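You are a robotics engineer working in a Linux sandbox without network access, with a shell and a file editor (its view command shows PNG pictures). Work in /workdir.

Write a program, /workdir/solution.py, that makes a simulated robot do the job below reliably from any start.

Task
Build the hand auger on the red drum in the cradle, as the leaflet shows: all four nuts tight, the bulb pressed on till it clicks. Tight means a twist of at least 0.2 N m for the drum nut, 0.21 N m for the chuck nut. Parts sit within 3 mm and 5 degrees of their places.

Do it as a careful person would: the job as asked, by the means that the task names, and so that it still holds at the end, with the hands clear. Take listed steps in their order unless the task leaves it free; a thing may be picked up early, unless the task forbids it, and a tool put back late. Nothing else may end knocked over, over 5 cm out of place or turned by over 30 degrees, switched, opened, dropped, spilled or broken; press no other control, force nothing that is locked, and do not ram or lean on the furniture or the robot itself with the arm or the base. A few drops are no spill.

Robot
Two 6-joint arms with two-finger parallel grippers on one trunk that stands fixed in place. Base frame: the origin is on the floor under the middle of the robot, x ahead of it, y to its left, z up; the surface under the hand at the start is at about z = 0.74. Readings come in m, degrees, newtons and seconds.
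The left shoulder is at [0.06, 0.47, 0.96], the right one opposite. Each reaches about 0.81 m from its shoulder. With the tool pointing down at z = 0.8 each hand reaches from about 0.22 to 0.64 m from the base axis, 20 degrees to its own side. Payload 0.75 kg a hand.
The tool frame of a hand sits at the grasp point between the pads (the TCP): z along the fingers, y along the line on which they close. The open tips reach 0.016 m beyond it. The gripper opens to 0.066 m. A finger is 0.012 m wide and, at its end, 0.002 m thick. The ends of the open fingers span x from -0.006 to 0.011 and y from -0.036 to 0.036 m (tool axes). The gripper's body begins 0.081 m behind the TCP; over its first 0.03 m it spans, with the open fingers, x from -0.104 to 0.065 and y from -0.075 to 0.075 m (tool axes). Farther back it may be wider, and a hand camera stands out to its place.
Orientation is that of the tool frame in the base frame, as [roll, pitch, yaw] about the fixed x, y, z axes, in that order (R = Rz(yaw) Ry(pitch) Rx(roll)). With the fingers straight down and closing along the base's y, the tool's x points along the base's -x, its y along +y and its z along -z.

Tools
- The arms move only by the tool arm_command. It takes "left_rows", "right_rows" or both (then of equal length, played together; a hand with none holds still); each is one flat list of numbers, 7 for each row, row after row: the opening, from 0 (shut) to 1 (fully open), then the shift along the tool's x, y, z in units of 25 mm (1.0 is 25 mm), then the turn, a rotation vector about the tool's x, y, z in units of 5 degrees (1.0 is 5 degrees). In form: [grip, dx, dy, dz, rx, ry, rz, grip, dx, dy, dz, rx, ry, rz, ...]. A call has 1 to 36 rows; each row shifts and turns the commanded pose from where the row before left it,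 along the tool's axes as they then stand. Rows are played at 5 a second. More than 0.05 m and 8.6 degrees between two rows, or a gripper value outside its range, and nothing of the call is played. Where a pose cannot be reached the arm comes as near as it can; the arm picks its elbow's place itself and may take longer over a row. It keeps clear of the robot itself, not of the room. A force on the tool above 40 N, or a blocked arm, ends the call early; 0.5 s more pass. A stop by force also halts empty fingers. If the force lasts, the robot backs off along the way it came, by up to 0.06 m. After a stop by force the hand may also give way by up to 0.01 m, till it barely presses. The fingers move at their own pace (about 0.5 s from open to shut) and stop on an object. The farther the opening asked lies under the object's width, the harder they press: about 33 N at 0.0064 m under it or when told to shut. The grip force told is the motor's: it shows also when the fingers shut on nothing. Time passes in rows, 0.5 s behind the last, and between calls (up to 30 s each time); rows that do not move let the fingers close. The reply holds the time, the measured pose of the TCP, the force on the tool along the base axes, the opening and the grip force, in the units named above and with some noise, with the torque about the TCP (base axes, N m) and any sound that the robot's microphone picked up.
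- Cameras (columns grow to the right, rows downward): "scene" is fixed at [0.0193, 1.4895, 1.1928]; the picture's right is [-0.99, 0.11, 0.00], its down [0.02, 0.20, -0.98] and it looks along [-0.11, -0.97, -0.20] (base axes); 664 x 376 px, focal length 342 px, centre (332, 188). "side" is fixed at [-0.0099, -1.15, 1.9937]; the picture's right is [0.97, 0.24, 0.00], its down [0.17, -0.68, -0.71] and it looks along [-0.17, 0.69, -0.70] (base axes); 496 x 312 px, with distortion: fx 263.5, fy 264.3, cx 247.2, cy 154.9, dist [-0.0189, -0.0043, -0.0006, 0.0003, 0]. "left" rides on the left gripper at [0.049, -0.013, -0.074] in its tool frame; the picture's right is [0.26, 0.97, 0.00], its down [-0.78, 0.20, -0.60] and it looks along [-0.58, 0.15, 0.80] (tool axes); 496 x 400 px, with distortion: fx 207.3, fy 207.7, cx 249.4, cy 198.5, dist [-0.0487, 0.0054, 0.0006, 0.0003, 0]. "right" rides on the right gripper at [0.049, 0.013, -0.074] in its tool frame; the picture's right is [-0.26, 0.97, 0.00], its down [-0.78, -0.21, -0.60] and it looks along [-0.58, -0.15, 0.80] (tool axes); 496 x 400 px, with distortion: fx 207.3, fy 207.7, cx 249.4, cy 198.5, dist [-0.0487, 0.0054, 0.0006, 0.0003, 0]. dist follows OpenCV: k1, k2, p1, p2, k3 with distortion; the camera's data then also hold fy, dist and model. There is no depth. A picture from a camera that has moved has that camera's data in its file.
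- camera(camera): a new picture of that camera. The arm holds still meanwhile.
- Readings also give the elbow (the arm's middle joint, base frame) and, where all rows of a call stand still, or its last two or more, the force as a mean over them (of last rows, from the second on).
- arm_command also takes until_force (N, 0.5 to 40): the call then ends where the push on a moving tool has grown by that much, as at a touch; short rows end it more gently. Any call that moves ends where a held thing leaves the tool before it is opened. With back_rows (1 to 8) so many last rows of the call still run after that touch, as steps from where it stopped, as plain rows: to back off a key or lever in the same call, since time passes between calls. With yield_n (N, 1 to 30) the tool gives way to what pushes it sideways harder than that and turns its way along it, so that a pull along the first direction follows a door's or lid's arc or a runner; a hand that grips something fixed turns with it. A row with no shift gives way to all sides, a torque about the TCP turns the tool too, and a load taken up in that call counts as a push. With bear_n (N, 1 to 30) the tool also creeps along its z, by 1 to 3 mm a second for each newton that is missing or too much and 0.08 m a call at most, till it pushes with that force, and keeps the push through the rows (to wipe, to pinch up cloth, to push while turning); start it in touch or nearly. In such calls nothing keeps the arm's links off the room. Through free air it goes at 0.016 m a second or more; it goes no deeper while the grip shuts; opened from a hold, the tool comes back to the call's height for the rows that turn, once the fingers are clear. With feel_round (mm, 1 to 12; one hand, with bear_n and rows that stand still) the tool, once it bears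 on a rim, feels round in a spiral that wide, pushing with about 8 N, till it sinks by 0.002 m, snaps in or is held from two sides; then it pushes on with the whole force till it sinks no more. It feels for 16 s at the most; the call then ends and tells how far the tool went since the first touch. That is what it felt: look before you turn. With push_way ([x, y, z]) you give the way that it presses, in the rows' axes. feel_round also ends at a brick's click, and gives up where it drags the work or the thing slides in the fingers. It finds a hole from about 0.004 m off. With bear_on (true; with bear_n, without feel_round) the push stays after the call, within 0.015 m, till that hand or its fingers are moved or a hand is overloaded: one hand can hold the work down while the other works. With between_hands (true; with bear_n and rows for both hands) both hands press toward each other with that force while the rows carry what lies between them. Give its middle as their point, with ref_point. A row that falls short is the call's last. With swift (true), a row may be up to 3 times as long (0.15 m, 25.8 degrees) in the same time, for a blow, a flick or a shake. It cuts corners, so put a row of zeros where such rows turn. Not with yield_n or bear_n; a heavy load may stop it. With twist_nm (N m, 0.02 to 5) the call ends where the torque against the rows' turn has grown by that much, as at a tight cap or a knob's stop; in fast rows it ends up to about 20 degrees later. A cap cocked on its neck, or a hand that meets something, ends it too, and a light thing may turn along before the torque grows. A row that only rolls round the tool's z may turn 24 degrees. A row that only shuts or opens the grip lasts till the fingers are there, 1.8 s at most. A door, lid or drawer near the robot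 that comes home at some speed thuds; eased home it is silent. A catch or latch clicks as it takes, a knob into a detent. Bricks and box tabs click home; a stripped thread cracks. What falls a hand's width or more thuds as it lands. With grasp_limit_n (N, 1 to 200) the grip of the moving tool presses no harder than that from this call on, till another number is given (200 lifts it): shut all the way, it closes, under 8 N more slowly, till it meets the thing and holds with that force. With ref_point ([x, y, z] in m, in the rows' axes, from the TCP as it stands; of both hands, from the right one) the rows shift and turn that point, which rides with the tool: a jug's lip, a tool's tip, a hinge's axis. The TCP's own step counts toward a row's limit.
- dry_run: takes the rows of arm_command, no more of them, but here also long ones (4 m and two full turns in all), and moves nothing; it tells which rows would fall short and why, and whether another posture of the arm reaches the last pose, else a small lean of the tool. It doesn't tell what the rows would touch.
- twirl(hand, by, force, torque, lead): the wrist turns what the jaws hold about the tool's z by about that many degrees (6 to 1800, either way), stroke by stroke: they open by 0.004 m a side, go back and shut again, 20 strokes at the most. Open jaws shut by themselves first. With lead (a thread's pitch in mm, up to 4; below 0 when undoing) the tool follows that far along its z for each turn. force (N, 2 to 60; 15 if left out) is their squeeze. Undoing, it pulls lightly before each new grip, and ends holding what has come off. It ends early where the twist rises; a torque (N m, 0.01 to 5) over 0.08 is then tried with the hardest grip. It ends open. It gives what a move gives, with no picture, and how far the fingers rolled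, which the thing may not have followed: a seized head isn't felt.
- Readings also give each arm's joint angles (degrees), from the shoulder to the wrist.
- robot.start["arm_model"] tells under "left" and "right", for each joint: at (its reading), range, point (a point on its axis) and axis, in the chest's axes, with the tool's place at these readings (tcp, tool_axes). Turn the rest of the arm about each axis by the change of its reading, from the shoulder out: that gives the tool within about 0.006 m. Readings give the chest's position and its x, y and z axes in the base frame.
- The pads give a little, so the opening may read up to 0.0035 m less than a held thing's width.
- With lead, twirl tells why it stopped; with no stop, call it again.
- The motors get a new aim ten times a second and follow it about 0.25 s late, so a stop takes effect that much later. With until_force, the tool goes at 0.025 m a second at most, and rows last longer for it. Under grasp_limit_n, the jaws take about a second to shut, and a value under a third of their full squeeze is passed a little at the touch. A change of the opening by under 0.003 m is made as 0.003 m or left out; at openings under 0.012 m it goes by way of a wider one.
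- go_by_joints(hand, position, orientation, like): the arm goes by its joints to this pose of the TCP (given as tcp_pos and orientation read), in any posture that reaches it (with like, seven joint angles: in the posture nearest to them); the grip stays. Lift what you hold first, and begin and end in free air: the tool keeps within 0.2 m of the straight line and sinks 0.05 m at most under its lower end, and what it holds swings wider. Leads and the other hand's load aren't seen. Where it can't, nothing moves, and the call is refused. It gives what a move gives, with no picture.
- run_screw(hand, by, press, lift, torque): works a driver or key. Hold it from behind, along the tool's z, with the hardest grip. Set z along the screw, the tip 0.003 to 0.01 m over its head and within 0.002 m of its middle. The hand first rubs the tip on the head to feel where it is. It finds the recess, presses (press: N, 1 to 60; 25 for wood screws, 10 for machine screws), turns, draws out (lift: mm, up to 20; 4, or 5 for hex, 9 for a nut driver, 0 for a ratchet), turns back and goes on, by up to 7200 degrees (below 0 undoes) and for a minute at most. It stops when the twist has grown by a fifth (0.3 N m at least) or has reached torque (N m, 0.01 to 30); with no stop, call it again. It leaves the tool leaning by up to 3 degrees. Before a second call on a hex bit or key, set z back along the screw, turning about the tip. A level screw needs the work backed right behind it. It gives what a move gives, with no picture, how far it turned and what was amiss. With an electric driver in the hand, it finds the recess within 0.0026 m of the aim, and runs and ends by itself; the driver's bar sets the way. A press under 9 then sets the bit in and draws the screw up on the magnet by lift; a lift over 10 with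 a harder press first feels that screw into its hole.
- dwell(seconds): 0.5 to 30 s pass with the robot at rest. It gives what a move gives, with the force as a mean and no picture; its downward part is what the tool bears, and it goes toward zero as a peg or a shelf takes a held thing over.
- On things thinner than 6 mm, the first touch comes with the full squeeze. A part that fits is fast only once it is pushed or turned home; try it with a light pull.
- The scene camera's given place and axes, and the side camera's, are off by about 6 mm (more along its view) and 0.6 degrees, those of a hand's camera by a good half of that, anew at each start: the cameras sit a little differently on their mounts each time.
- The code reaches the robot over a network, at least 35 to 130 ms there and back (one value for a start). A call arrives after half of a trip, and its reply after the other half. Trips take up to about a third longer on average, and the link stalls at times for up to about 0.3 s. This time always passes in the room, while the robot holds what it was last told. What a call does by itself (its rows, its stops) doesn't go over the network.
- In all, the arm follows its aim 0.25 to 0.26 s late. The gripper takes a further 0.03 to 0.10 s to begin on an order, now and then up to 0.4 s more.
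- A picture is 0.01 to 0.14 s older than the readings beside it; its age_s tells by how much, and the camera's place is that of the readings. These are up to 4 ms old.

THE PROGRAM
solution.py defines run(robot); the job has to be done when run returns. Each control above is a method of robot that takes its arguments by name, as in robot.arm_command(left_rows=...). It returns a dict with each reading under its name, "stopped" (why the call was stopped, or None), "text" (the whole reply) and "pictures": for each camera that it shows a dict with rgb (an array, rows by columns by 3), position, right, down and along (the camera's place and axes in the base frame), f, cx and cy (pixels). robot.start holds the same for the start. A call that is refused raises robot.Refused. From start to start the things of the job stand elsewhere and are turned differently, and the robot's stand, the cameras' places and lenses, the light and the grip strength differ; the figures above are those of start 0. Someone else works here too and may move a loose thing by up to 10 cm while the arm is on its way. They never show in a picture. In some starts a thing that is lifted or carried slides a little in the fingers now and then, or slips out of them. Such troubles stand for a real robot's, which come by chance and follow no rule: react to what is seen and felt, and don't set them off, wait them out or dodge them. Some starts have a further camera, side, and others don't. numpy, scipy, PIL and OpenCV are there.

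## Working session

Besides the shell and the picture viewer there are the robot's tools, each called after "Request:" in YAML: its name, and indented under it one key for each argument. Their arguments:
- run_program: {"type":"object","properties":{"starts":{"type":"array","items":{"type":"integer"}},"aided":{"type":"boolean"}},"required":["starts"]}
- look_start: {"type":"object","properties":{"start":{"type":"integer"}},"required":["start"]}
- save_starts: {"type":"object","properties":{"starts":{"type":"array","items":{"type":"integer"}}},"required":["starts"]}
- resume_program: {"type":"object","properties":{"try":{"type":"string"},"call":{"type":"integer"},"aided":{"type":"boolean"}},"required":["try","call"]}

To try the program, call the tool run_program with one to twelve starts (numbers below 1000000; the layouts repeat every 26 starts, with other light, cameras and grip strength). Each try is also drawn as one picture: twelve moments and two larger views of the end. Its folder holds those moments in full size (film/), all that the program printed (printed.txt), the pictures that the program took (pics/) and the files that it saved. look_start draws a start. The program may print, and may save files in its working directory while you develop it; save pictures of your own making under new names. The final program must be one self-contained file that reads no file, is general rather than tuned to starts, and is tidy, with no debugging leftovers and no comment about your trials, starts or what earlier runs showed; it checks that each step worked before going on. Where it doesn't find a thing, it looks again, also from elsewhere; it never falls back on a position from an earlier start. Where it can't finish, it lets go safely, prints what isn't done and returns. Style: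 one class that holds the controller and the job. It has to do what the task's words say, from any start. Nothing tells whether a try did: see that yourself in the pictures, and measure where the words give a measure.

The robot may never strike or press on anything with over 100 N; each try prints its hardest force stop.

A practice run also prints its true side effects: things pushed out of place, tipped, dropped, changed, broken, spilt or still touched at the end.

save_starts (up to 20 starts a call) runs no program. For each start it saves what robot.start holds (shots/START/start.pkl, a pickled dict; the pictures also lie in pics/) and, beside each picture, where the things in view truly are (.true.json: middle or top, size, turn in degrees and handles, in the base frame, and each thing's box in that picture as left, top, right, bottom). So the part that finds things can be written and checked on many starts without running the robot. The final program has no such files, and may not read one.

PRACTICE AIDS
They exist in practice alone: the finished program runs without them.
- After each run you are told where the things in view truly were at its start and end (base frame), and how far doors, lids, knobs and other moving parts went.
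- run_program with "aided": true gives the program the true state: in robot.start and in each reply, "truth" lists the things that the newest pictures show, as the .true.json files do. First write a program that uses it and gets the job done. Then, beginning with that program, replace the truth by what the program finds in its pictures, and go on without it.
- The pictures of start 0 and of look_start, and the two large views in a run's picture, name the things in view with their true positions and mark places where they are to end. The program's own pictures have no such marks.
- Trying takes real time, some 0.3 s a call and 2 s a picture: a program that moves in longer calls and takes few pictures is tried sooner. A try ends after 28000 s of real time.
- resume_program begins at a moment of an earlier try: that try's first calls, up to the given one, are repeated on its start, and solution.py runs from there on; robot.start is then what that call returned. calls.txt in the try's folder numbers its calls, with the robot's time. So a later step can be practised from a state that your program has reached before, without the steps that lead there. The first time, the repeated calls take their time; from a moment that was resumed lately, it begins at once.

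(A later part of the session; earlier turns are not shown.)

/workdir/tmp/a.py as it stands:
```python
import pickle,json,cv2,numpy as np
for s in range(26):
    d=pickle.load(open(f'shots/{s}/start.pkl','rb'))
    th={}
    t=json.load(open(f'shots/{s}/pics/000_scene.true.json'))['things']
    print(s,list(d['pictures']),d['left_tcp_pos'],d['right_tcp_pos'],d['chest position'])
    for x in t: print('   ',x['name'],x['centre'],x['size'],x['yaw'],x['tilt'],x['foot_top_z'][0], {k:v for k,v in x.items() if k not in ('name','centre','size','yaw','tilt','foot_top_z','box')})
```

View /workdir/tmp/m0.png

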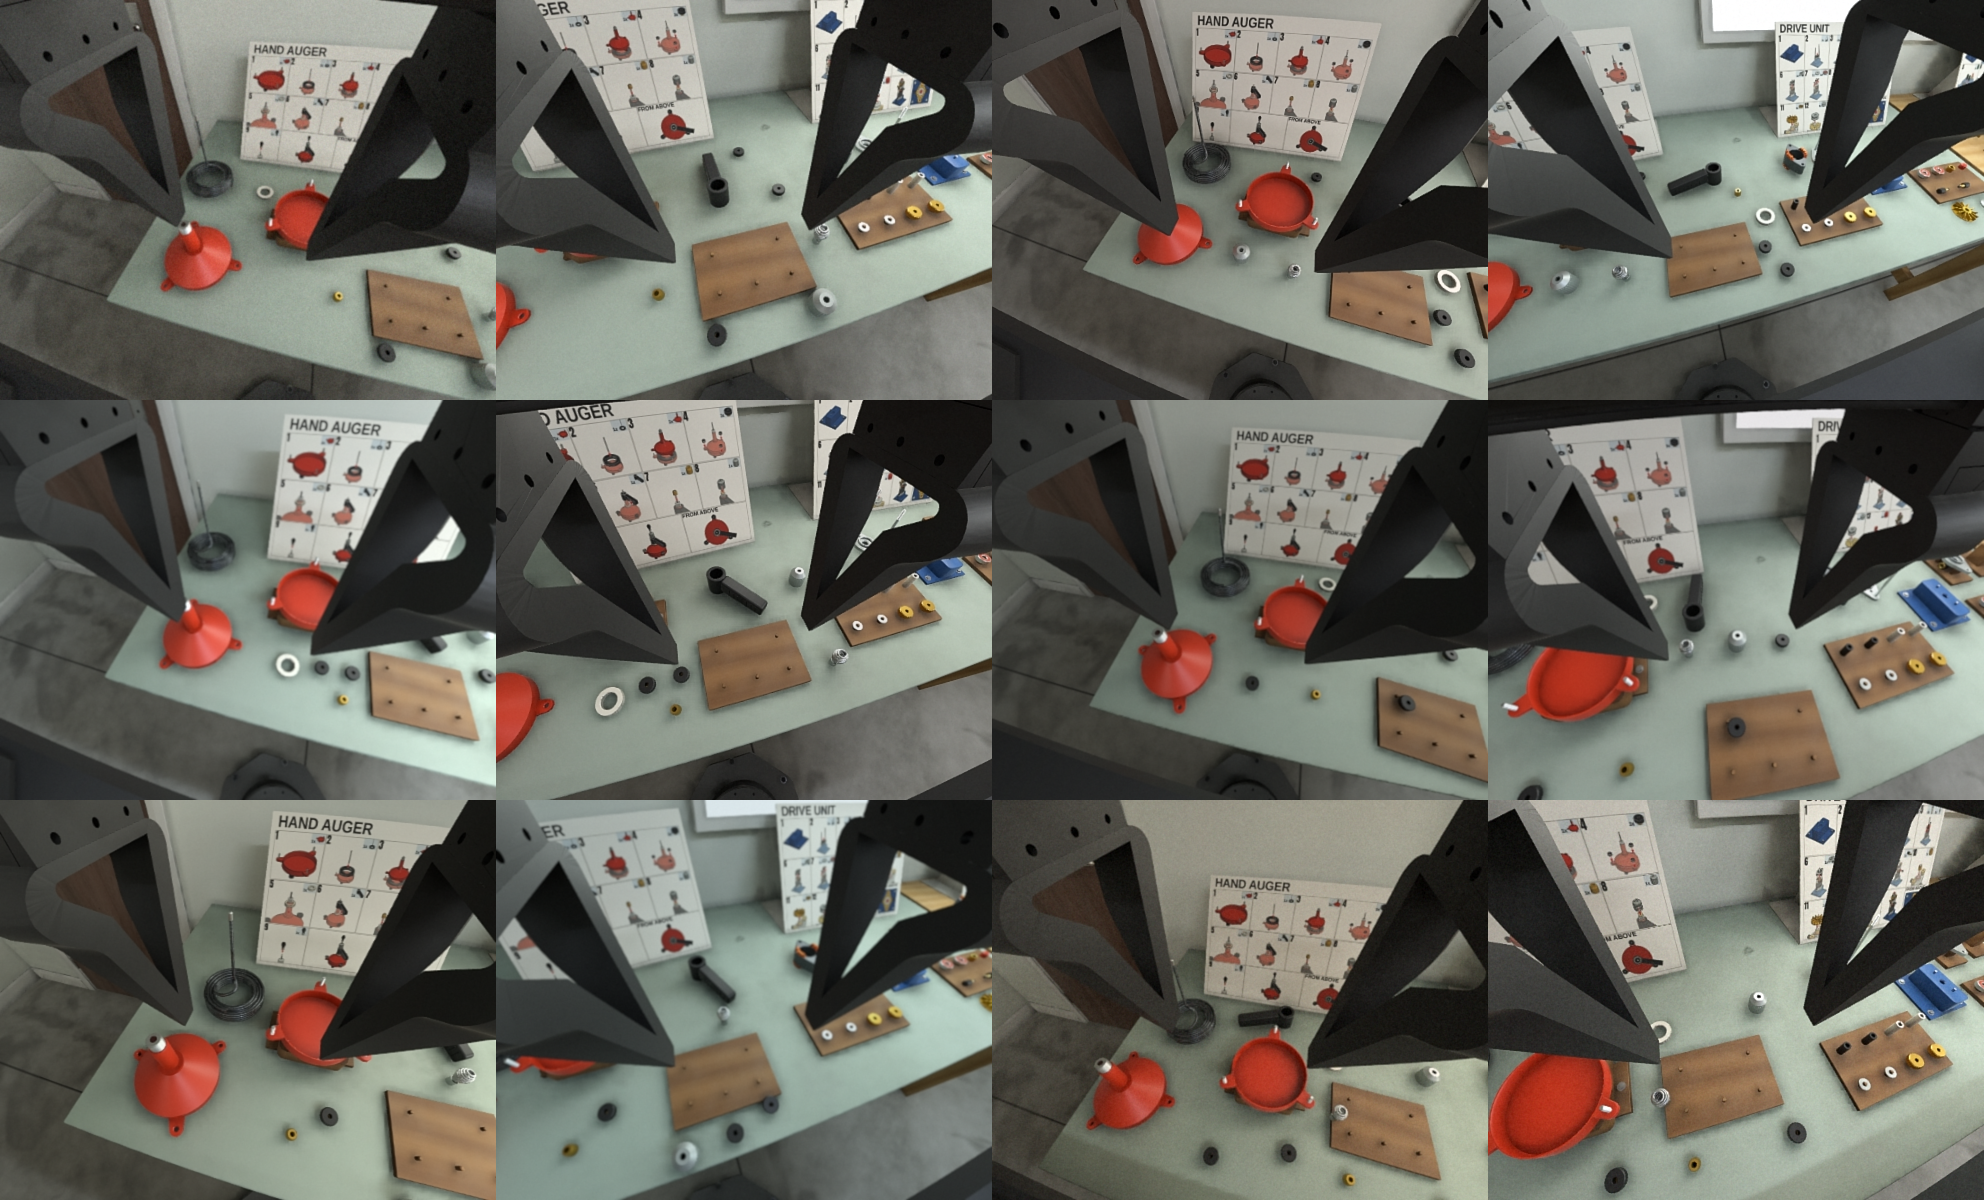

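```bash
cd /workdir; python3 tmp/a.py > tmp/all.txt; sed -n 150,460p tmp/all.txt | grep -v -e washer -e sleeve -e "thumb nut" | sed -e 's/\[0.0[0-9]*, 0.0[0-9]*, 0.0[0-9]*\]//' -e 's/{}//'
```

```text
9 ['scene', 'right', 'left', 'side'] [0.3806, 0.3407, 1.0645] [0.2895, 0.0126, 1.0124] [-0.0001, -0.0002, 0.9601]
    cable coil [0.573, 0.381, 0.838] [0.127, 0.127, 0.196] -103.0 0 0.74 
    drum cover [0.363, 0.387, 0.804] [0.164, 0.161, 0.128] -102.0 0 0.74 
    thrust ring [0.503, 0.257, 0.744]  124.0 0 0.74 
    pistol grip [0.551, -0.072, 0.763] [0.134, 0.039, 0.046] -146.0 0 0.74 
    cable collet [0.312, 0.201, 0.747]  -32.0 0 0.74 
    drum nut [0.307, 0.138, 0.747]  -27.0 0 0.74 
    drum nut [0.299, -0.044, 0.756]  102.0 0 0.749 
    drum nut [0.458, 0.04, 0.747]  -178.0 0 0.74 
    chuck nut [0.325, 0.063, 0.758]  92.0 0 0.74 
    auger bulb [0.276, 0.085, 0.763]  -133.0 0 0.74 
    auger parts board [0.349, -0.094, 0.749] [0.17, 0.116, 0.019] -85.0 0 0.74 
    auger drum [0.488, 0.15, 0.787] [0.164, 0.161, 0.07] -90.0 0 0.752 
10 ['scene', 'right', 'left', 'side'] [0.3537, 0.0145, 0.9861] [0.3224, -0.2671, 1.1071] [0.0001, -0.0001, 0.9601]
    cable coil [0.579, 0.143, 0.838] [0.127, 0.127, 0.196] 10.0 0 0.74 
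    drum cover [0.363, 0.145, 0.804] [0.164, 0.161, 0.128] 13.0 0 0.74 
    thrust ring [0.594, -0.119, 0.744]  150.0 0 0.74 
    pistol grip [0.565, -0.301, 0.763] [0.134, 0.039, 0.046] -55.0 0 0.74 
    cable collet [0.299, -0.381, 0.748]  -72.0 90 0.738 
    drum nut [0.279, -0.113, 0.747]  40.0 0 0.74 
    drum nut [0.465, -0.34, 0.747]  137.0 0 0.74 
    drum nut [0.317, -0.042, 0.747]  -75.0 0 0.74 
    chuck nut [0.472, -0.281, 0.758]  -134.0 0 0.74 
    auger bulb [0.356, -0.451, 0.763]  -36.0 0 0.74 
    auger drum [0.488, -0.1, 0.787] [0.164, 0.161, 0.07] -90.0 0 0.752 
    auger parts board [0.348, -0.3, 0.749] [0.17, 0.116, 0.019] -76.0 0 0.74 
11 ['scene', 'right', 'left', 'side'] [0.3154, 0.3324, 1.1044] [0.2856, -0.0499, 1.0473] [0.0001, -0.0, 0.96]
    cable coil [0.557, 0.374, 0.838] [0.127, 0.127, 0.196] -92.0 0 0.74 
    drum cover [0.359, 0.418, 0.804] [0.164, 0.161, 0.128] -60.0 0 0.74 
    thrust ring [0.616, 0.114, 0.744]  66.0 0 0.74 
    pistol grip [0.552, -0.105, 0.763] [0.134, 0.039, 0.046] 88.0 0 0.74 
    cable collet [0.603, 0.21, 0.747]  106.0 0 0.74 
    drum nut [0.377, 0.153, 0.747]  179.0 0 0.74 
    drum nut [0.285, -0.121, 0.747]  164.0 0 0.74 
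    drum nut [0.459, -0.041, 0.747]  156.0 0 0.74 
    chuck nut [0.299, 0.184, 0.758]  14.0 0 0.74 
    auger bulb [0.503, 0.05, 0.763]  -28.0 0 0.74 
    auger parts board [0.35, -0.015, 0.749] [0.17, 0.116, 0.019] -90.0 0 0.74 
    auger drum [0.487, 0.2, 0.787] [0.164, 0.161, 0.07] -90.0 0 0.752 
12 ['scene', 'right', 'left', 'side'] [0.3283, 0.1318, 0.9889] [0.2595, -0.13, 1.0956] [-0.0, -0.0, 0.9601]
    cable coil [0.57, 0.31, 0.838] [0.127, 0.127, 0.196] 49.0 0 0.74 
    drum cover [0.381, 0.344, 0.804] [0.164, 0.161, 0.128] -93.0 0 0.74 
    thrust ring [0.468, -0.025, 0.744]  -67.0 0 0.74 
    pistol grip [0.619, 0.134, 0.763] [0.134, 0.039, 0.046] -77.0 0 0.74 
    cable collet [0.462, -0.123, 0.747]  -168.0 0 0.74 
    drum nut [0.346, 0.125, 0.747]  -135.0 0 0.74 
    drum nut [0.293, -0.23, 0.747]  56.0 0 0.74 
    drum nut [0.468, -0.025, 0.752]  -11.0 77 0.736 
    chuck nut [0.311, -0.077, 0.767]  76.0 0 0.749 
    auger bulb [0.285, 0.129, 0.763]  101.0 0 0.74 
    auger drum [0.488, 0.1, 0.787] [0.164, 0.161, 0.07] -90.0 0 0.752 
    auger parts board [0.35, -0.115, 0.749] [0.17, 0.116, 0.019] -90.0 0 0.74 
13 ['scene', 'right', 'left', 'side'] [0.3417, 0.0928, 1.0351] [0.3714, -0.191, 1.0219] [0.0001, -0.0, 0.9601]
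    cable coil [0.579, 0.308, 0.838] [0.127, 0.127, 0.196] 152.0 0 0.74 
    drum cover [0.357, 0.276, 0.804] [0.164, 0.161, 0.128] -175.0 0 0.74 
    thrust ring [0.303, 0.036, 0.744]  -62.0 0 0.74 
    pistol grip [0.623, -0.241, 0.763] [0.134, 0.039, 0.046] 163.0 0 0.74 
    cable collet [0.369, 0.023, 0.747]  172.0 0 0.74 
    drum nut [0.464, -0.152, 0.756]  -167.0 0 0.749 
    drum nut [0.498, -0.315, 0.747]  -84.0 0 0.74 
    drum nut [0.602, -0.102, 0.747]  47.0 0 0.74 
    chuck nut [0.291, -0.266, 0.758]  -160.0 0 0.74 
    auger bulb [0.307, -0.178, 0.763]  -119.0 0 0.74 
    auger parts board [0.41, -0.172, 0.749] [0.17, 0.116, 0.019] -87.0 0 0.74 
    auger drum [0.488, 0.05, 0.787] [0.164, 0.161, 0.07] -90.0 0 0.752 
14 ['scene', 'right', 'left', 'side'] [0.3661, 0.2902, 1.0635] [0.3527, -0.0278, 0.9866] [-0.0001, 0.0, 0.96]
    cable coil [0.631, 0.38, 0.838] [0.127, 0.127, 0.196] 25.0 0 0.74 
    drum cover [0.444, 0.43, 0.804] [0.164, 0.161, 0.128] -176.0 0 0.74 
    thrust ring [0.613, 0.098, 0.744]  -116.0 0 0.74 
    pistol grip [0.635, -0.046, 0.763] [0.134, 0.039, 0.046] 145.0 0 0.74 
    cable collet [0.535, -0.158, 0.747]  -86.0 0 0.74 
    drum nut [0.303, -0.022, 0.747]  -73.0 0 0.74 
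    drum nut [0.394, 0.055, 0.756]  43.0 0 0.749 
    drum nut [0.449, -0.159, 0.747]  97.0 0 0.74 
    chuck nut [0.391, 0.185, 0.758]  -136.0 0 0.74 
    auger bulb [0.662, 0.242, 0.763]  157.0 0 0.74 
    auger parts board [0.425, -0.015, 0.749] [0.17, 0.116, 0.019] -77.0 0 0.74 
    auger drum [0.538, 0.2, 0.787] [0.164, 0.161, 0.07] -90.0 0 0.752 
15 ['scene', 'right', 'left', 'side'] [0.2992, 0.1903, 1.116] [0.3841, -0.1646, 0.9881] [-0.0001, -0.0002, 0.96]
    cable coil [0.575, 0.281, 0.838] [0.127, 0.127, 0.196] -178.0 0 0.74 
    drum cover [0.356, 0.376, 0.804] [0.164, 0.161, 0.128] -110.0 0 0.74 
    thrust ring [0.534, -0.085, 0.744]  137.0 0 0.74 
    pistol grip [0.699, -0.129, 0.763] [0.134, 0.039, 0.046] -123.0 0 0.74 
    cable collet [0.562, -0.208, 0.747]  60.0 0 0.74 
    drum nut [0.374, 0.076, 0.747]  154.0 0 0.74 
    drum nut [0.325, 0.105, 0.747]  7.0 0 0.74 
    chuck nut [0.366, 0.164, 0.758]  101.0 0 0.74 
    auger bulb [0.613, 0.062, 0.763]  119.0 0 0.74 
    auger parts board [0.35, -0.115, 0.749] [0.17, 0.116, 0.019] -90.0 0 0.74 
16 ['scene', 'right', 'left', 'side'] [0.2757, 0.0912, 1.0662] [0.3315, -0.1253, 1.0236] [-0.0, -0.0, 0.96]
    cable coil [0.611, 0.325, 0.838] [0.127, 0.127, 0.196] 0.0 0 0.74 
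    drum cover [0.404, 0.257, 0.804] [0.164, 0.161, 0.128] 173.0 0 0.74 
    thrust ring [0.343, 0.063, 0.744]  131.0 0 0.74 
    pistol grip [0.544, -0.124, 0.763] [0.134, 0.039, 0.046] 94.0 0 0.74 
    cable collet [0.328, -0.145, 0.747]  -131.0 0 0.74 
    drum nut [0.419, -0.148, 0.756]  64.0 0 0.749 
    drum nut [0.385, -0.295, 0.747]  175.0 0 0.74 
    drum nut [0.583, -0.243, 0.747]  -1.0 0 0.74 
    chuck nut [0.42, 0.034, 0.758]  -75.0 0 0.74 
    auger bulb [0.384, 0.13, 0.763]  166.0 0 0.74 
    auger parts board [0.407, -0.167, 0.749] [0.17, 0.116, 0.019] -91.0 0 0.74 
    auger drum [0.537, 0.05, 0.787] [0.164, 0.161, 0.07] -90.0 0 0.752 
17 ['scene', 'right', 'left', 'side'] [0.3668, 0.2011, 1.0266] [0.341, -0.0961, 1.0198] [0.0001, -0.0001, 0.96]
    cable coil [0.606, 0.293, 0.838] [0.127, 0.127, 0.196] 166.0 0 0.74 
    drum cover [0.403, 0.356, 0.804] [0.164, 0.161, 0.128] 97.0 0 0.74 
    thrust ring [0.354, 0.179, 0.744]  -28.0 0 0.74 
    pistol grip [0.635, -0.116, 0.763] [0.134, 0.039, 0.046] 75.0 0 0.74 
    cable collet [0.521, -0.069, 0.747]  -163.0 0 0.74 
    drum nut [0.354, 0.021, 0.747]  113.0 0 0.74 
    drum nut [0.523, -0.147, 0.747]  -113.0 0 0.74 
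    drum nut [0.379, 0.098, 0.747]  -149.0 0 0.74 
    chuck nut [0.661, 0.121, 0.758]  61.0 0 0.74 
    auger bulb [0.365, -0.25, 0.763]  -59.0 0 0.74 
    auger parts board [0.4, -0.115, 0.749] [0.17, 0.116, 0.019] -90.0 0 0.74 
    auger drum [0.538, 0.1, 0.787] [0.164, 0.161, 0.07] -90.0 0 0.752 
18 ['scene', 'right', 'left', 'side'] [0.2835, 0.2121, 1.1172] [0.3442, -0.0828, 1.028] [-0.0001, -0.0001, 0.96]
    cable coil [0.563, 0.362, 0.838] [0.127, 0.127, 0.196] 3.0 0 0.74 
    drum cover [0.373, 0.396, 0.804] [0.164, 0.161, 0.128] 12.0 0 0.74 
    thrust ring [0.339, 0.218, 0.744]  156.0 0 0.74 
    pistol grip [0.613, 0.206, 0.763] [0.134, 0.039, 0.046] 93.0 0 0.74 
    cable collet [0.567, -0.027, 0.747]  127.0 0 0.74 
    drum nut [0.278, 0.06, 0.747]  45.0 0 0.74 
    drum nut [0.353, -0.194, 0.747]  109.0 0 0.74 
    chuck nut [0.519, 0.012, 0.758]  9.0 0 0.74 
    auger bulb [0.27, -0.088, 0.763]  -151.0 0 0.74 
    auger parts board [0.35, -0.065, 0.749] [0.17, 0.116, 0.019] -90.0 0 0.74 
    auger drum [0.487, 0.15, 0.787] [0.164, 0.161, 0.07] -90.0 0 0.752 
19 ['scene', 'right', 'left', 'side'] [0.3404, 0.0989, 1.0163] [0.3111, -0.7304, 0.9783] [0.0001, -0.0001, 0.96]
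    cable coil [0.564, 0.251, 0.838] [0.127, 0.127, 0.196] -78.0 0 0.74 
    drum cover [0.372, 0.22, 0.804] [0.164, 0.161, 0.128] -2.0 0 0.74 
    thrust ring [0.523, 0.105, 0.744]  -145.0 0 0.74 
    pistol grip [0.511, -0.195, 0.763] [0.134, 0.039, 0.046] -121.0 0 0.74 
    cable collet [0.431, -0.26, 0.756]  2.0 0 0.749 
    drum nut [0.601, -0.134, 0.747]  -137.0 0 0.74 
    drum nut [0.369, -0.009, 0.747]  -123.0 0 0.74 
    drum nut [0.267, -0.29, 0.747]  -23.0 0 0.74 
    chuck nut [0.617, -0.257, 0.758]  -39.0 0 0.74 
    auger bulb [0.318, -0.359, 0.763]  -72.0 0 0.74 
    cooling fan [0.305, -0.85, 0.746]  -90.0 0 0.74 
    auger drum [0.487, 0.0, 0.787] [0.164, 0.161, 0.07] -90.0 0 0.752 
    bearing board [0.4, -0.905, 0.75] [0.21, 0.116, 0.021] -90.0 0 0.74 
20 ['scene', 'right', 'left', 'side'] [0.3499, 0.0525, 0.987] [0.4042, -0.3896, 1.0557] [0.0002, -0.0, 0.9601]
    cable coil [0.542, 0.186, 0.838] [0.127, 0.127, 0.196] -123.0 0 0.74 
    drum cover [0.338, 0.22, 0.804] [0.164, 0.161, 0.128] 6.0 0 0.74 
    thrust ring [0.578, -0.315, 0.744]  42.0 0 0.74 
    pistol grip [0.513, -0.165, 0.763] [0.134, 0.039, 0.046] -52.0 0 0.74 
    cable collet [0.702, -0.265, 0.747]  -38.0 0 0.74 
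    drum nut [0.425, -0.172, 0.747]  -159.0 0 0.74 
    drum nut [0.391, -0.332, 0.747]  102.0 0 0.74 
    drum nut [0.352, 0.064, 0.747]  71.0 0 0.74 
    chuck nut [0.283, -0.344, 0.758]  -99.0 0 0.74 
    auger bulb [0.322, -0.073, 0.763]  18.0 0 0.74 
    auger drum [0.488, 0.0, 0.787] [0.164, 0.161, 0.07] -90.0 0 0.752 
21 ['scene', 'right', 'left', 'side'] [0.3239, 0.1436, 1.0173] [0.3731, -0.1885, 1.0286] [0.0001, -0.0001, 0.9599]
    cable coil [0.578, 0.294, 0.838] [0.127, 0.127, 0.196] -97.0 0 0.74 
    drum cover [0.359, 0.271, 0.804] [0.164, 0.161, 0.128] -96.0 0 0.74 
    thrust ring [0.553, 0.154, 0.744]  -106.0 0 0.74 
    pistol grip [0.616, -0.114, 0.763] [0.134, 0.039, 0.046] -157.0 0 0.74 
    cable collet [0.493, -0.239, 0.747]  17.0 0 0.74 
    drum nut [0.503, -0.133, 0.747]  -151.0 0 0.74 
    drum nut [0.379, 0.039, 0.747]  24.0 0 0.74 
    drum nut [0.366, -0.026, 0.747]  68.0 0 0.74 
    chuck nut [0.334, -0.303, 0.758]  49.0 0 0.74 
    auger bulb [0.31, -0.117, 0.763]  -45.0 0 0.74 
    auger parts board [0.4, -0.165, 0.749] [0.17, 0.116, 0.019] -90.0 0 0.74 
    auger drum [0.538, 0.05, 0.787] [0.164, 0.161, 0.07] -90.0 0 0.752 
22 ['scene', 'right', 'left', 'side'] [0.3131, 0.1659, 1.0766] [0.3425, -0.0883, 1.0316] [-0.0001, -0.0, 0.9598]
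    cable coil [0.615, 0.335, 0.838] [0.127, 0.127, 0.196] -120.0 0 0.74 
    drum cover [0.398, 0.361, 0.804] [0.164, 0.161, 0.128] -146.0 0 0.74 
    thrust ring [0.512, -0.019, 0.744]  78.0 0 0.74 
    pistol grip [0.621, -0.141, 0.763] [0.134, 0.039, 0.046] 96.0 0 0.74 
    cable collet [0.393, 0.195, 0.747]  98.0 0 0.74 
    drum nut [0.362, 0.066, 0.747]  -171.0 0 0.74 
    drum nut [0.424, -0.197, 0.747]  -46.0 0 0.74 
    drum nut [0.362, -0.199, 0.747]  101.0 0 0.74 
    chuck nut [0.55, -0.131, 0.758]  -73.0 0 0.74 
    auger bulb [0.323, -0.082, 0.763]  93.0 0 0.74 
    auger parts board [0.4, -0.065, 0.749] [0.17, 0.116, 0.019] -90.0 0 0.74 
    auger drum [0.538, 0.15, 0.787] [0.164, 0.161, 0.07] -90.0 0 0.752 
23 ['scene', 'right', 'left', 'side'] [0.3557, 0.2202, 1.0153] [0.2641, -0.1205, 1.0864] [-0.0001, 0.0, 0.9602]
    cable coil [0.563, 0.284, 0.838] [0.127, 0.127, 0.196] 126.0 0 0.74 
    drum cover [0.373, 0.236, 0.804] [0.164, 0.161, 0.128] -1.0 0 0.74 
    thrust ring [0.607, -0.166, 0.744]  14.0 0 0.74 
    pistol grip [0.54, -0.282, 0.763] [0.134, 0.039, 0.046] 67.0 0 0.74 
    cable collet [0.364, 0.051, 0.747]  100.0 0 0.74 
    drum nut [0.536, -0.112, 0.747]  -82.0 0 0.74 
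    drum nut [0.464, -0.173, 0.747]  -71.0 0 0.74 
    drum nut [0.406, -0.286, 0.747]  -151.0 0 0.74 
    chuck nut [0.35, 0.108, 0.758]  -9.0 0 0.74 
    auger bulb [0.325, 0.006, 0.763]  -81.0 0 0.74 
    auger drum [0.488, 0.05, 0.787] [0.164, 0.161, 0.07] -90.0 0 0.752 
    auger parts board [0.35, -0.165, 0.749] [0.17, 0.116, 0.019] -90.0 0 0.74 
24 ['scene', 'right', 'left', 'side'] [0.2787, 0.0809, 1.0556] [0.3073, -0.1764, 1.0896] [-0.0, -0.0, 0.9601]
    cable coil [0.554, 0.212, 0.838] [0.127, 0.127, 0.196] 31.0 0 0.74 
    drum cover [0.343, 0.231, 0.804] [0.164, 0.161, 0.128] 114.0 0 0.74 
    thrust ring [0.35, 0.061, 0.744]  50.0 0 0.74 
    pistol grip [0.482, -0.181, 0.763] [0.134, 0.039, 0.046] 84.0 0 0.74 
    cable collet [0.461, -0.323, 0.747]  174.0 0 0.74 
    drum nut [0.359, -0.227, 0.756]  77.0 0 0.749 
    drum nut [0.616, -0.074, 0.747]  90.0 0 0.74 
    drum nut [0.345, -0.342, 0.747]  -14.0 0 0.74 
    chuck nut [0.286, -0.04, 0.758]  92.0 0 0.74 
    auger bulb [0.365, -0.069, 0.763]  30.0 0 0.74 
    auger drum [0.488, 0.0, 0.787] [0.164, 0.161, 0.07] -90.0 0 0.752 
    auger parts board [0.35, -0.215, 0.749] [0.17, 0.116, 0.019] -90.0 0 0.74 
25 ['scene', 'right', 'left', 'side'] [0.3204, 0.1515, 1.0535] [0.318, -0.1565, 1.0543] [0.0, -0.0001, 0.96]
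    cable coil [0.674, 0.179, 0.838] [0.127, 0.127, 0.196] -13.0 0 0.74 
    drum cover [0.484, 0.197, 0.804] [0.164, 0.161, 0.128] -174.0 0 0.74 
    thrust ring [0.405, 0.001, 0.744]  91.0 0 0.74 
    pistol grip [0.723, -0.228, 0.763] [0.134, 0.039, 0.046] -92.0 0 0.74 
    cable collet [0.478, -0.065, 0.747]  127.0 0 0.74 
    drum nut [0.617, -0.267, 0.747]  157.0 0 0.74 
    drum nut [0.458, 0.056, 0.747]  -132.0 0 0.74 
    chuck nut [0.549, -0.24, 0.756]  94.0 90 0.738 
    auger bulb [0.433, -0.355, 0.763]  123.0 0 0.74 
    auger parts board [0.45, -0.215, 0.749] [0.17, 0.116, 0.019] -90.0 0 0.74 
    auger drum [0.588, 0.0, 0.787] [0.164, 0.161, 0.07] -90.0 0 0.752 
```

Request:
look_start:
  start: 8

```text
clock: 0.0
left_tcp_pos: [0.3205, 0.1522, 1.0289]
left_orientation: [179.5, -0.3, -179.9]
left_force: [-0.6, 0.4, 0.0]
left_ft_torque: [0.01, -0.01, 0.02]
left_opening: 0.0659
left_grip_force: 0.2
left_joint angles: [50.7, 10.5, 0.0, 82.4, 0.0, 87.7, 50.7]
left_elbow: [0.1321, 0.382, 1.244]
right_tcp_pos: [0.3284, -0.1333, 1.0134]
right_orientation: [-179.4, -0.2, -180.0]
right_force: [-0.1, 0.7, 0.3]
right_ft_torque: [-0.03, 0.01, 0.03]
right_opening: 0.0659
right_grip_force: 0.0
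right_joint angles: [51.5, 14.6, 0.0, 79.6, -0.1, 86.4, 51.5]
right_elbow: [0.143, -0.3661, 1.2349]
chest position: [-0.0001, -0.0001, 0.96]
chest axes: [[1.0, 0.0, 0.0], [0.0, 1.0, 0.0], [0.0, 0.0, 1.0]]
pictures: runs/003_start8/pics/000_scene.png, runs/003_start8/pics/000_right.png, runs/003_start8/pics/000_left.png, runs/003_start8/pics/000_side.png
```

```bash
cd /workdir; cat > solution.py <<'E'
import numpy as np, pickle
from scipy.spatial.transform import Rotation as Ro

def RM(o): return Ro.from_euler('xyz', o, degrees=True).as_matrix()
DOWN = np.diag([-1., 1., -1.])
def rot(ax, a): return Ro.from_euler(ax, a, degrees=True).as_matrix()

class C:
    def __init__(s, robot):
        s.r = robot; s.last = robot.start
        s.cmd = {h: s.pose(h) for h in ('left', 'right')}
        s.grip = {'left': 1., 'right': 1.}
    def pose(s, h): return np.array(s.last[h + '_tcp_pos']), RM(s.last[h + '_orientation'])
    def move(s, h, p, R, grip=None, step=0.04, **kw):
        if grip is not None: s.grip[h] = grip
        p0, R0 = s.cmd[h]; p = np.array(p, float)
        rv = Ro.from_matrix(R0.T @ R).as_rotvec()
        n = int(max(1, np.ceil(np.linalg.norm(p - p0) / step), np.ceil(np.degrees(np.linalg.norm(rv)) / 8)))
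        rows = []; Rc = R0
        for i in range(n):
            rows += [s.grip[h], *(Rc.T @ (p - p0) / n / 0.025), *(np.degrees(rv) / n / 5)]
            Rc = Rc @ Ro.from_rotvec(rv / n).as_matrix()
        s.last = s.r.arm_command(**{h + '_rows': [float(x) for x in rows]}, **kw)
        s.cmd[h] = (p, R)
        pm, Rm = s.pose(h)
        print(h, 'cmd', p.round(4), 'err mm', ((pm - p) * 1000).round(1), 'rot', np.degrees(Ro.from_matrix(Rm @ R.T).as_rotvec()).round(2), s.last['stopped'], s.last[h + '_force'], s.last['clock'], list(s.last['pictures']))

def run(robot):
    c = C(robot)
    print([a for a in dir(robot) if not a.startswith('_')])
    c.move('right', [0.33, -0.30, 1.0], DOWN)
    print(c.last['text'])
    for y in (0.22, 0.12, 0.04):
        for z, x in ((1.0, 0.66), (0.93, 0.62)):
            c.move('left', [x, y, z], rot('y', -15) @ DOWN, grip=1)
            r = robot.camera(camera='left')
    print(r['text'], r.keys())
    c.move('left', [0.4, 0.25, 1.0], DOWN, grip=0)
    r = robot.camera(camera='left')
    c.move('left', [0.4, 0.25, 1.0], DOWN, grip=0.5)
    r = robot.camera(camera='left')
E
```

```text
(no output)
```

Request:
run_program:
  starts: [0]
  aided: true

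```text
start 0: the program ran to its end; ended at 14 s after 17 calls; force stops 0; side effects: none; picture: runs/004_start0/film.png
truly, at the start (base frame, m): cable coil middle [0.625, 0.358, 0.838], turned -96.0 degrees; drum cover middle [0.421, 0.311, 0.804], turned -60.0 degrees; thrust ring middle [0.614, 0.204, 0.744], turned 58.0 degrees; pistol grip middle [0.591, -0.093, 0.763], turned 2.0 degrees; cable collet middle [0.393, 0.027, 0.747], turned 149.0 degrees; drum nut middle [0.321, -0.046, 0.747], turned -125.0 degrees; drum nut middle [0.661, -0.163, 0.747], turned 102.0 degrees; drum nut middle [0.53, -0.211, 0.747], turned -40.0 degrees; chuck nut middle [0.319, -0.193, 0.758], turned 10.0 degrees; auger bulb middle [0.412, -0.236, 0.763], turned 11.0 degrees; auger parts board middle [0.4, -0.115, 0.749], turned -90.0 degrees; auger drum middle [0.538, 0.1, 0.787], turned -90.0 degrees; thick washer middle [0.407, -0.319, 0.758], turned -90.0 degrees; thick washer middle [0.407, -0.373, 0.758], turned -90.0 degrees; sleeve board middle [0.435, -0.4, 0.751], turned -90.0 degrees; thumb nut middle [0.407, -0.427, 0.756], turned -90.0 degrees
truly, at the end (base frame, m): cable coil middle [0.625, 0.358, 0.838], turned -96.0 degrees; drum cover middle [0.421, 0.311, 0.804], turned -60.0 degrees; thrust ring middle [0.614, 0.204, 0.744], turned 58.0 degrees; pistol grip middle [0.591, -0.093, 0.763], turned 2.0 degrees; cable collet middle [0.393, 0.027, 0.747], turned 149.0 degrees; drum nut middle [0.321, -0.046, 0.747], turned -125.0 degrees; drum nut middle [0.661, -0.163, 0.747], turned 102.0 degrees; drum nut middle [0.53, -0.211, 0.747], turned -40.0 degrees; chuck nut middle [0.319, -0.193, 0.758], turned 10.0 degrees; auger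 bulb middle [0.412, -0.236, 0.763], turned 11.0 degrees; thick washer middle [0.407, -0.319, 0.758], turned -90.0 degrees; thick washer middle [0.407, -0.373, 0.758], turned -90.0 degrees; short sleeve middle [0.467, -0.319, 0.762], turned -90.0 degrees; short sleeve middle [0.467, -0.373, 0.762], turned -90.0 degrees; thumb nut middle [0.407, -0.427, 0.756], turned -90.0 degrees; sleeve board middle [0.435, -0.4, 0.751], turned -90.0 degrees
['Refused', 'start']
right cmd [ 0.33 -0.3   1.  ] err mm [ 1.7  4.  -1.1] rot [-0.1  0.7  0. ] None [9.1, 7.1, 2.4] 1.8 []
clock: 1.8
left_tcp_pos: [0.3102, 0.1714, 1.0727]
left_orientation: [179.5, -0.3, 180.0]
left_force: [3.0, -2.9, 2.1]
left_ft_torque: [0.17, 0.13, -0.02]
left_opening: 0.066
left_grip_force: 0.0
left_joint angles: [50.1, 6.4, 0.0, 79.6, 0.0, 94.6, 50.0]
left_elbow: [0.119, 0.3991, 1.252]
right_tcp_pos: [0.3317, -0.296, 0.9989]
right_orientation: [-179.9, -0.7, 180.0]
right_force: [9.1, 7.1, 2.4]
right_ft_torque: [-0.21, 0.2, 0.0]
right_opening: 0.066
right_grip_force: 0.1
right_joint angles: [32.5, -5.2, 0.0, 107.8, 0.3, 78.1, 32.3]
right_elbow: [0.0868, -0.4532, 1.264]
right joints allow a turn about the tool's z of: [140.0, -200.0]
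chest position: [-0.0, 0.0001, 0.9602]
chest axes: [[1.0, 0.0, 0.0], [0.0, 1.0, 0.0], [0.0, 0.0, 1.0]]
left cmd [0.66 0.22 1.  ] err mm [-77.9 -12.8  17.2] rot [-0.4   3.7   0.11] None [-11.4, 6.3, -4.1] 4.0 []
left cmd [0.62 0.22 0.93] err mm [-81.9 -12.3   2.5] rot [0.58 5.1  0.33] None [17.1, -10.0, 0.6] 5.3 []
left cmd [0.66 0.12 1.  ] err mm [-96.6  31.8 -12.4] rot [-0.3   3.6   0.33] None [-9.7, 7.2, -1.6] 6.7 []
left cmd [0.62 0.12 0.93] err mm [-101.7   31.7  -26.3] rot [0.87 5.1  0.29] None [17.6, -12.0, -1.0] 8.0 []
left cmd [0.66 0.04 1.  ] err mm [-115.8   68.4  -39.9] rot [-0.21  3.6   0.35] None [-9.8, 7.9, -0.5] 9.3 []
left cmd [0.62 0.04 0.93] err mm [-119.1   71.5  -57. ] rot [1.17 5.   0.36] None [17.0, -13.8, -0.6] 10.7 []
taken dict_keys(['stopped', 'text', 'taken', 'truth', 'pictures'])
left cmd [0.4  0.25 1.  ] err mm [-114.9   64.6  -32.1] rot [-0.1  3.4  0.1] None [7.1, -6.3, 0.9] 13.0 []
left cmd [0.4  0.25 1.  ] err mm [-116.4   65.9  -31.7] rot [-0.1  3.6  0.1] None [7.1, -5.2, -0.2] 14.0 []
```

```bash
cd /workdir; ls -R runs/004_start0; cat runs/004_start0/calls.txt | cut -c1-200; cat > tmp/mont.py <<'E'
import sys,cv2,numpy as np,glob
def mont(files,out,cols=3,scale=1,rot=True):
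    ims=[]
    for f in files:
        im=cv2.imread(f)
        if rot and ('left' in f or 'right' in f): im=cv2.rotate(im,cv2.ROTATE_180)
        im=cv2.resize(im,None,fx=scale,fy=scale,interpolation=cv2.INTER_CUBIC)
        cv2.putText(im,f.split('/')[-1],(4,14),0,0.45,(0,255,255),1)
        ims.append(im)
    h=max(i.shape[0] for i in ims); w=max(i.shape[1] for i in ims)
    ims=[cv2.copyMakeBorder(i,0,h-i.shape[0],0,w-i.shape[1],0) for i in ims]
    while len(ims)%cols: ims.append(np.zeros_like(ims[0]))
    cv2.imwrite(out,np.vstack([np.hstack(ims[i:i+cols]) for i in range(0,len(ims),cols)]))
if __name__=='__main__':
    mont(sys.argv[4:],sys.argv[1],int(sys.argv[2]),float(sys.argv[3]))
E
python3 tmp/mont.py tmp/v.png 3 1.3 $(ls runs/004_start0/pics/*left.png)
```

```text
runs/004_start0:
calls.txt
film
film.png
pics
printed.txt
solution.py

runs/004_start0/film:
00_0s.png
01_0s.png
02_5s.png
03_5s.png
04_5s.png
05_5s.png
06_11s.png
07_11s.png
08_11s.png
09_11s.png
10_14s.png
11_14s.png

runs/004_start0/pics:
000_left.json
000_left.png
000_right.json
000_right.png
000_scene.json
000_scene.png
000_side.json
000_side.png
003_left.json
003_left.png
006_left.json
006_left.png
008_left.json
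008_left.png
010_left.json
010_left.png
012_left.json
012_left.png
015_left.json
015_left.png
017_left.json
017_left.png
019_left.json
019_left.png
1 1.8 s arm_command
2 4.0 s arm_command
3 4.1 s camera
4 5.3 s arm_command
5 5.4 s camera
6 6.7 s arm_command
7 6.8 s camera
8 8.0 s arm_command
9 8.1 s camera
10 9.3 s arm_command
11 9.4 s camera
12 10.7 s arm_command
13 10.8 s camera
14 13.0 s arm_command
15 13.0 s camera
16 14.0 s arm_command
17 14.1 s camera
```

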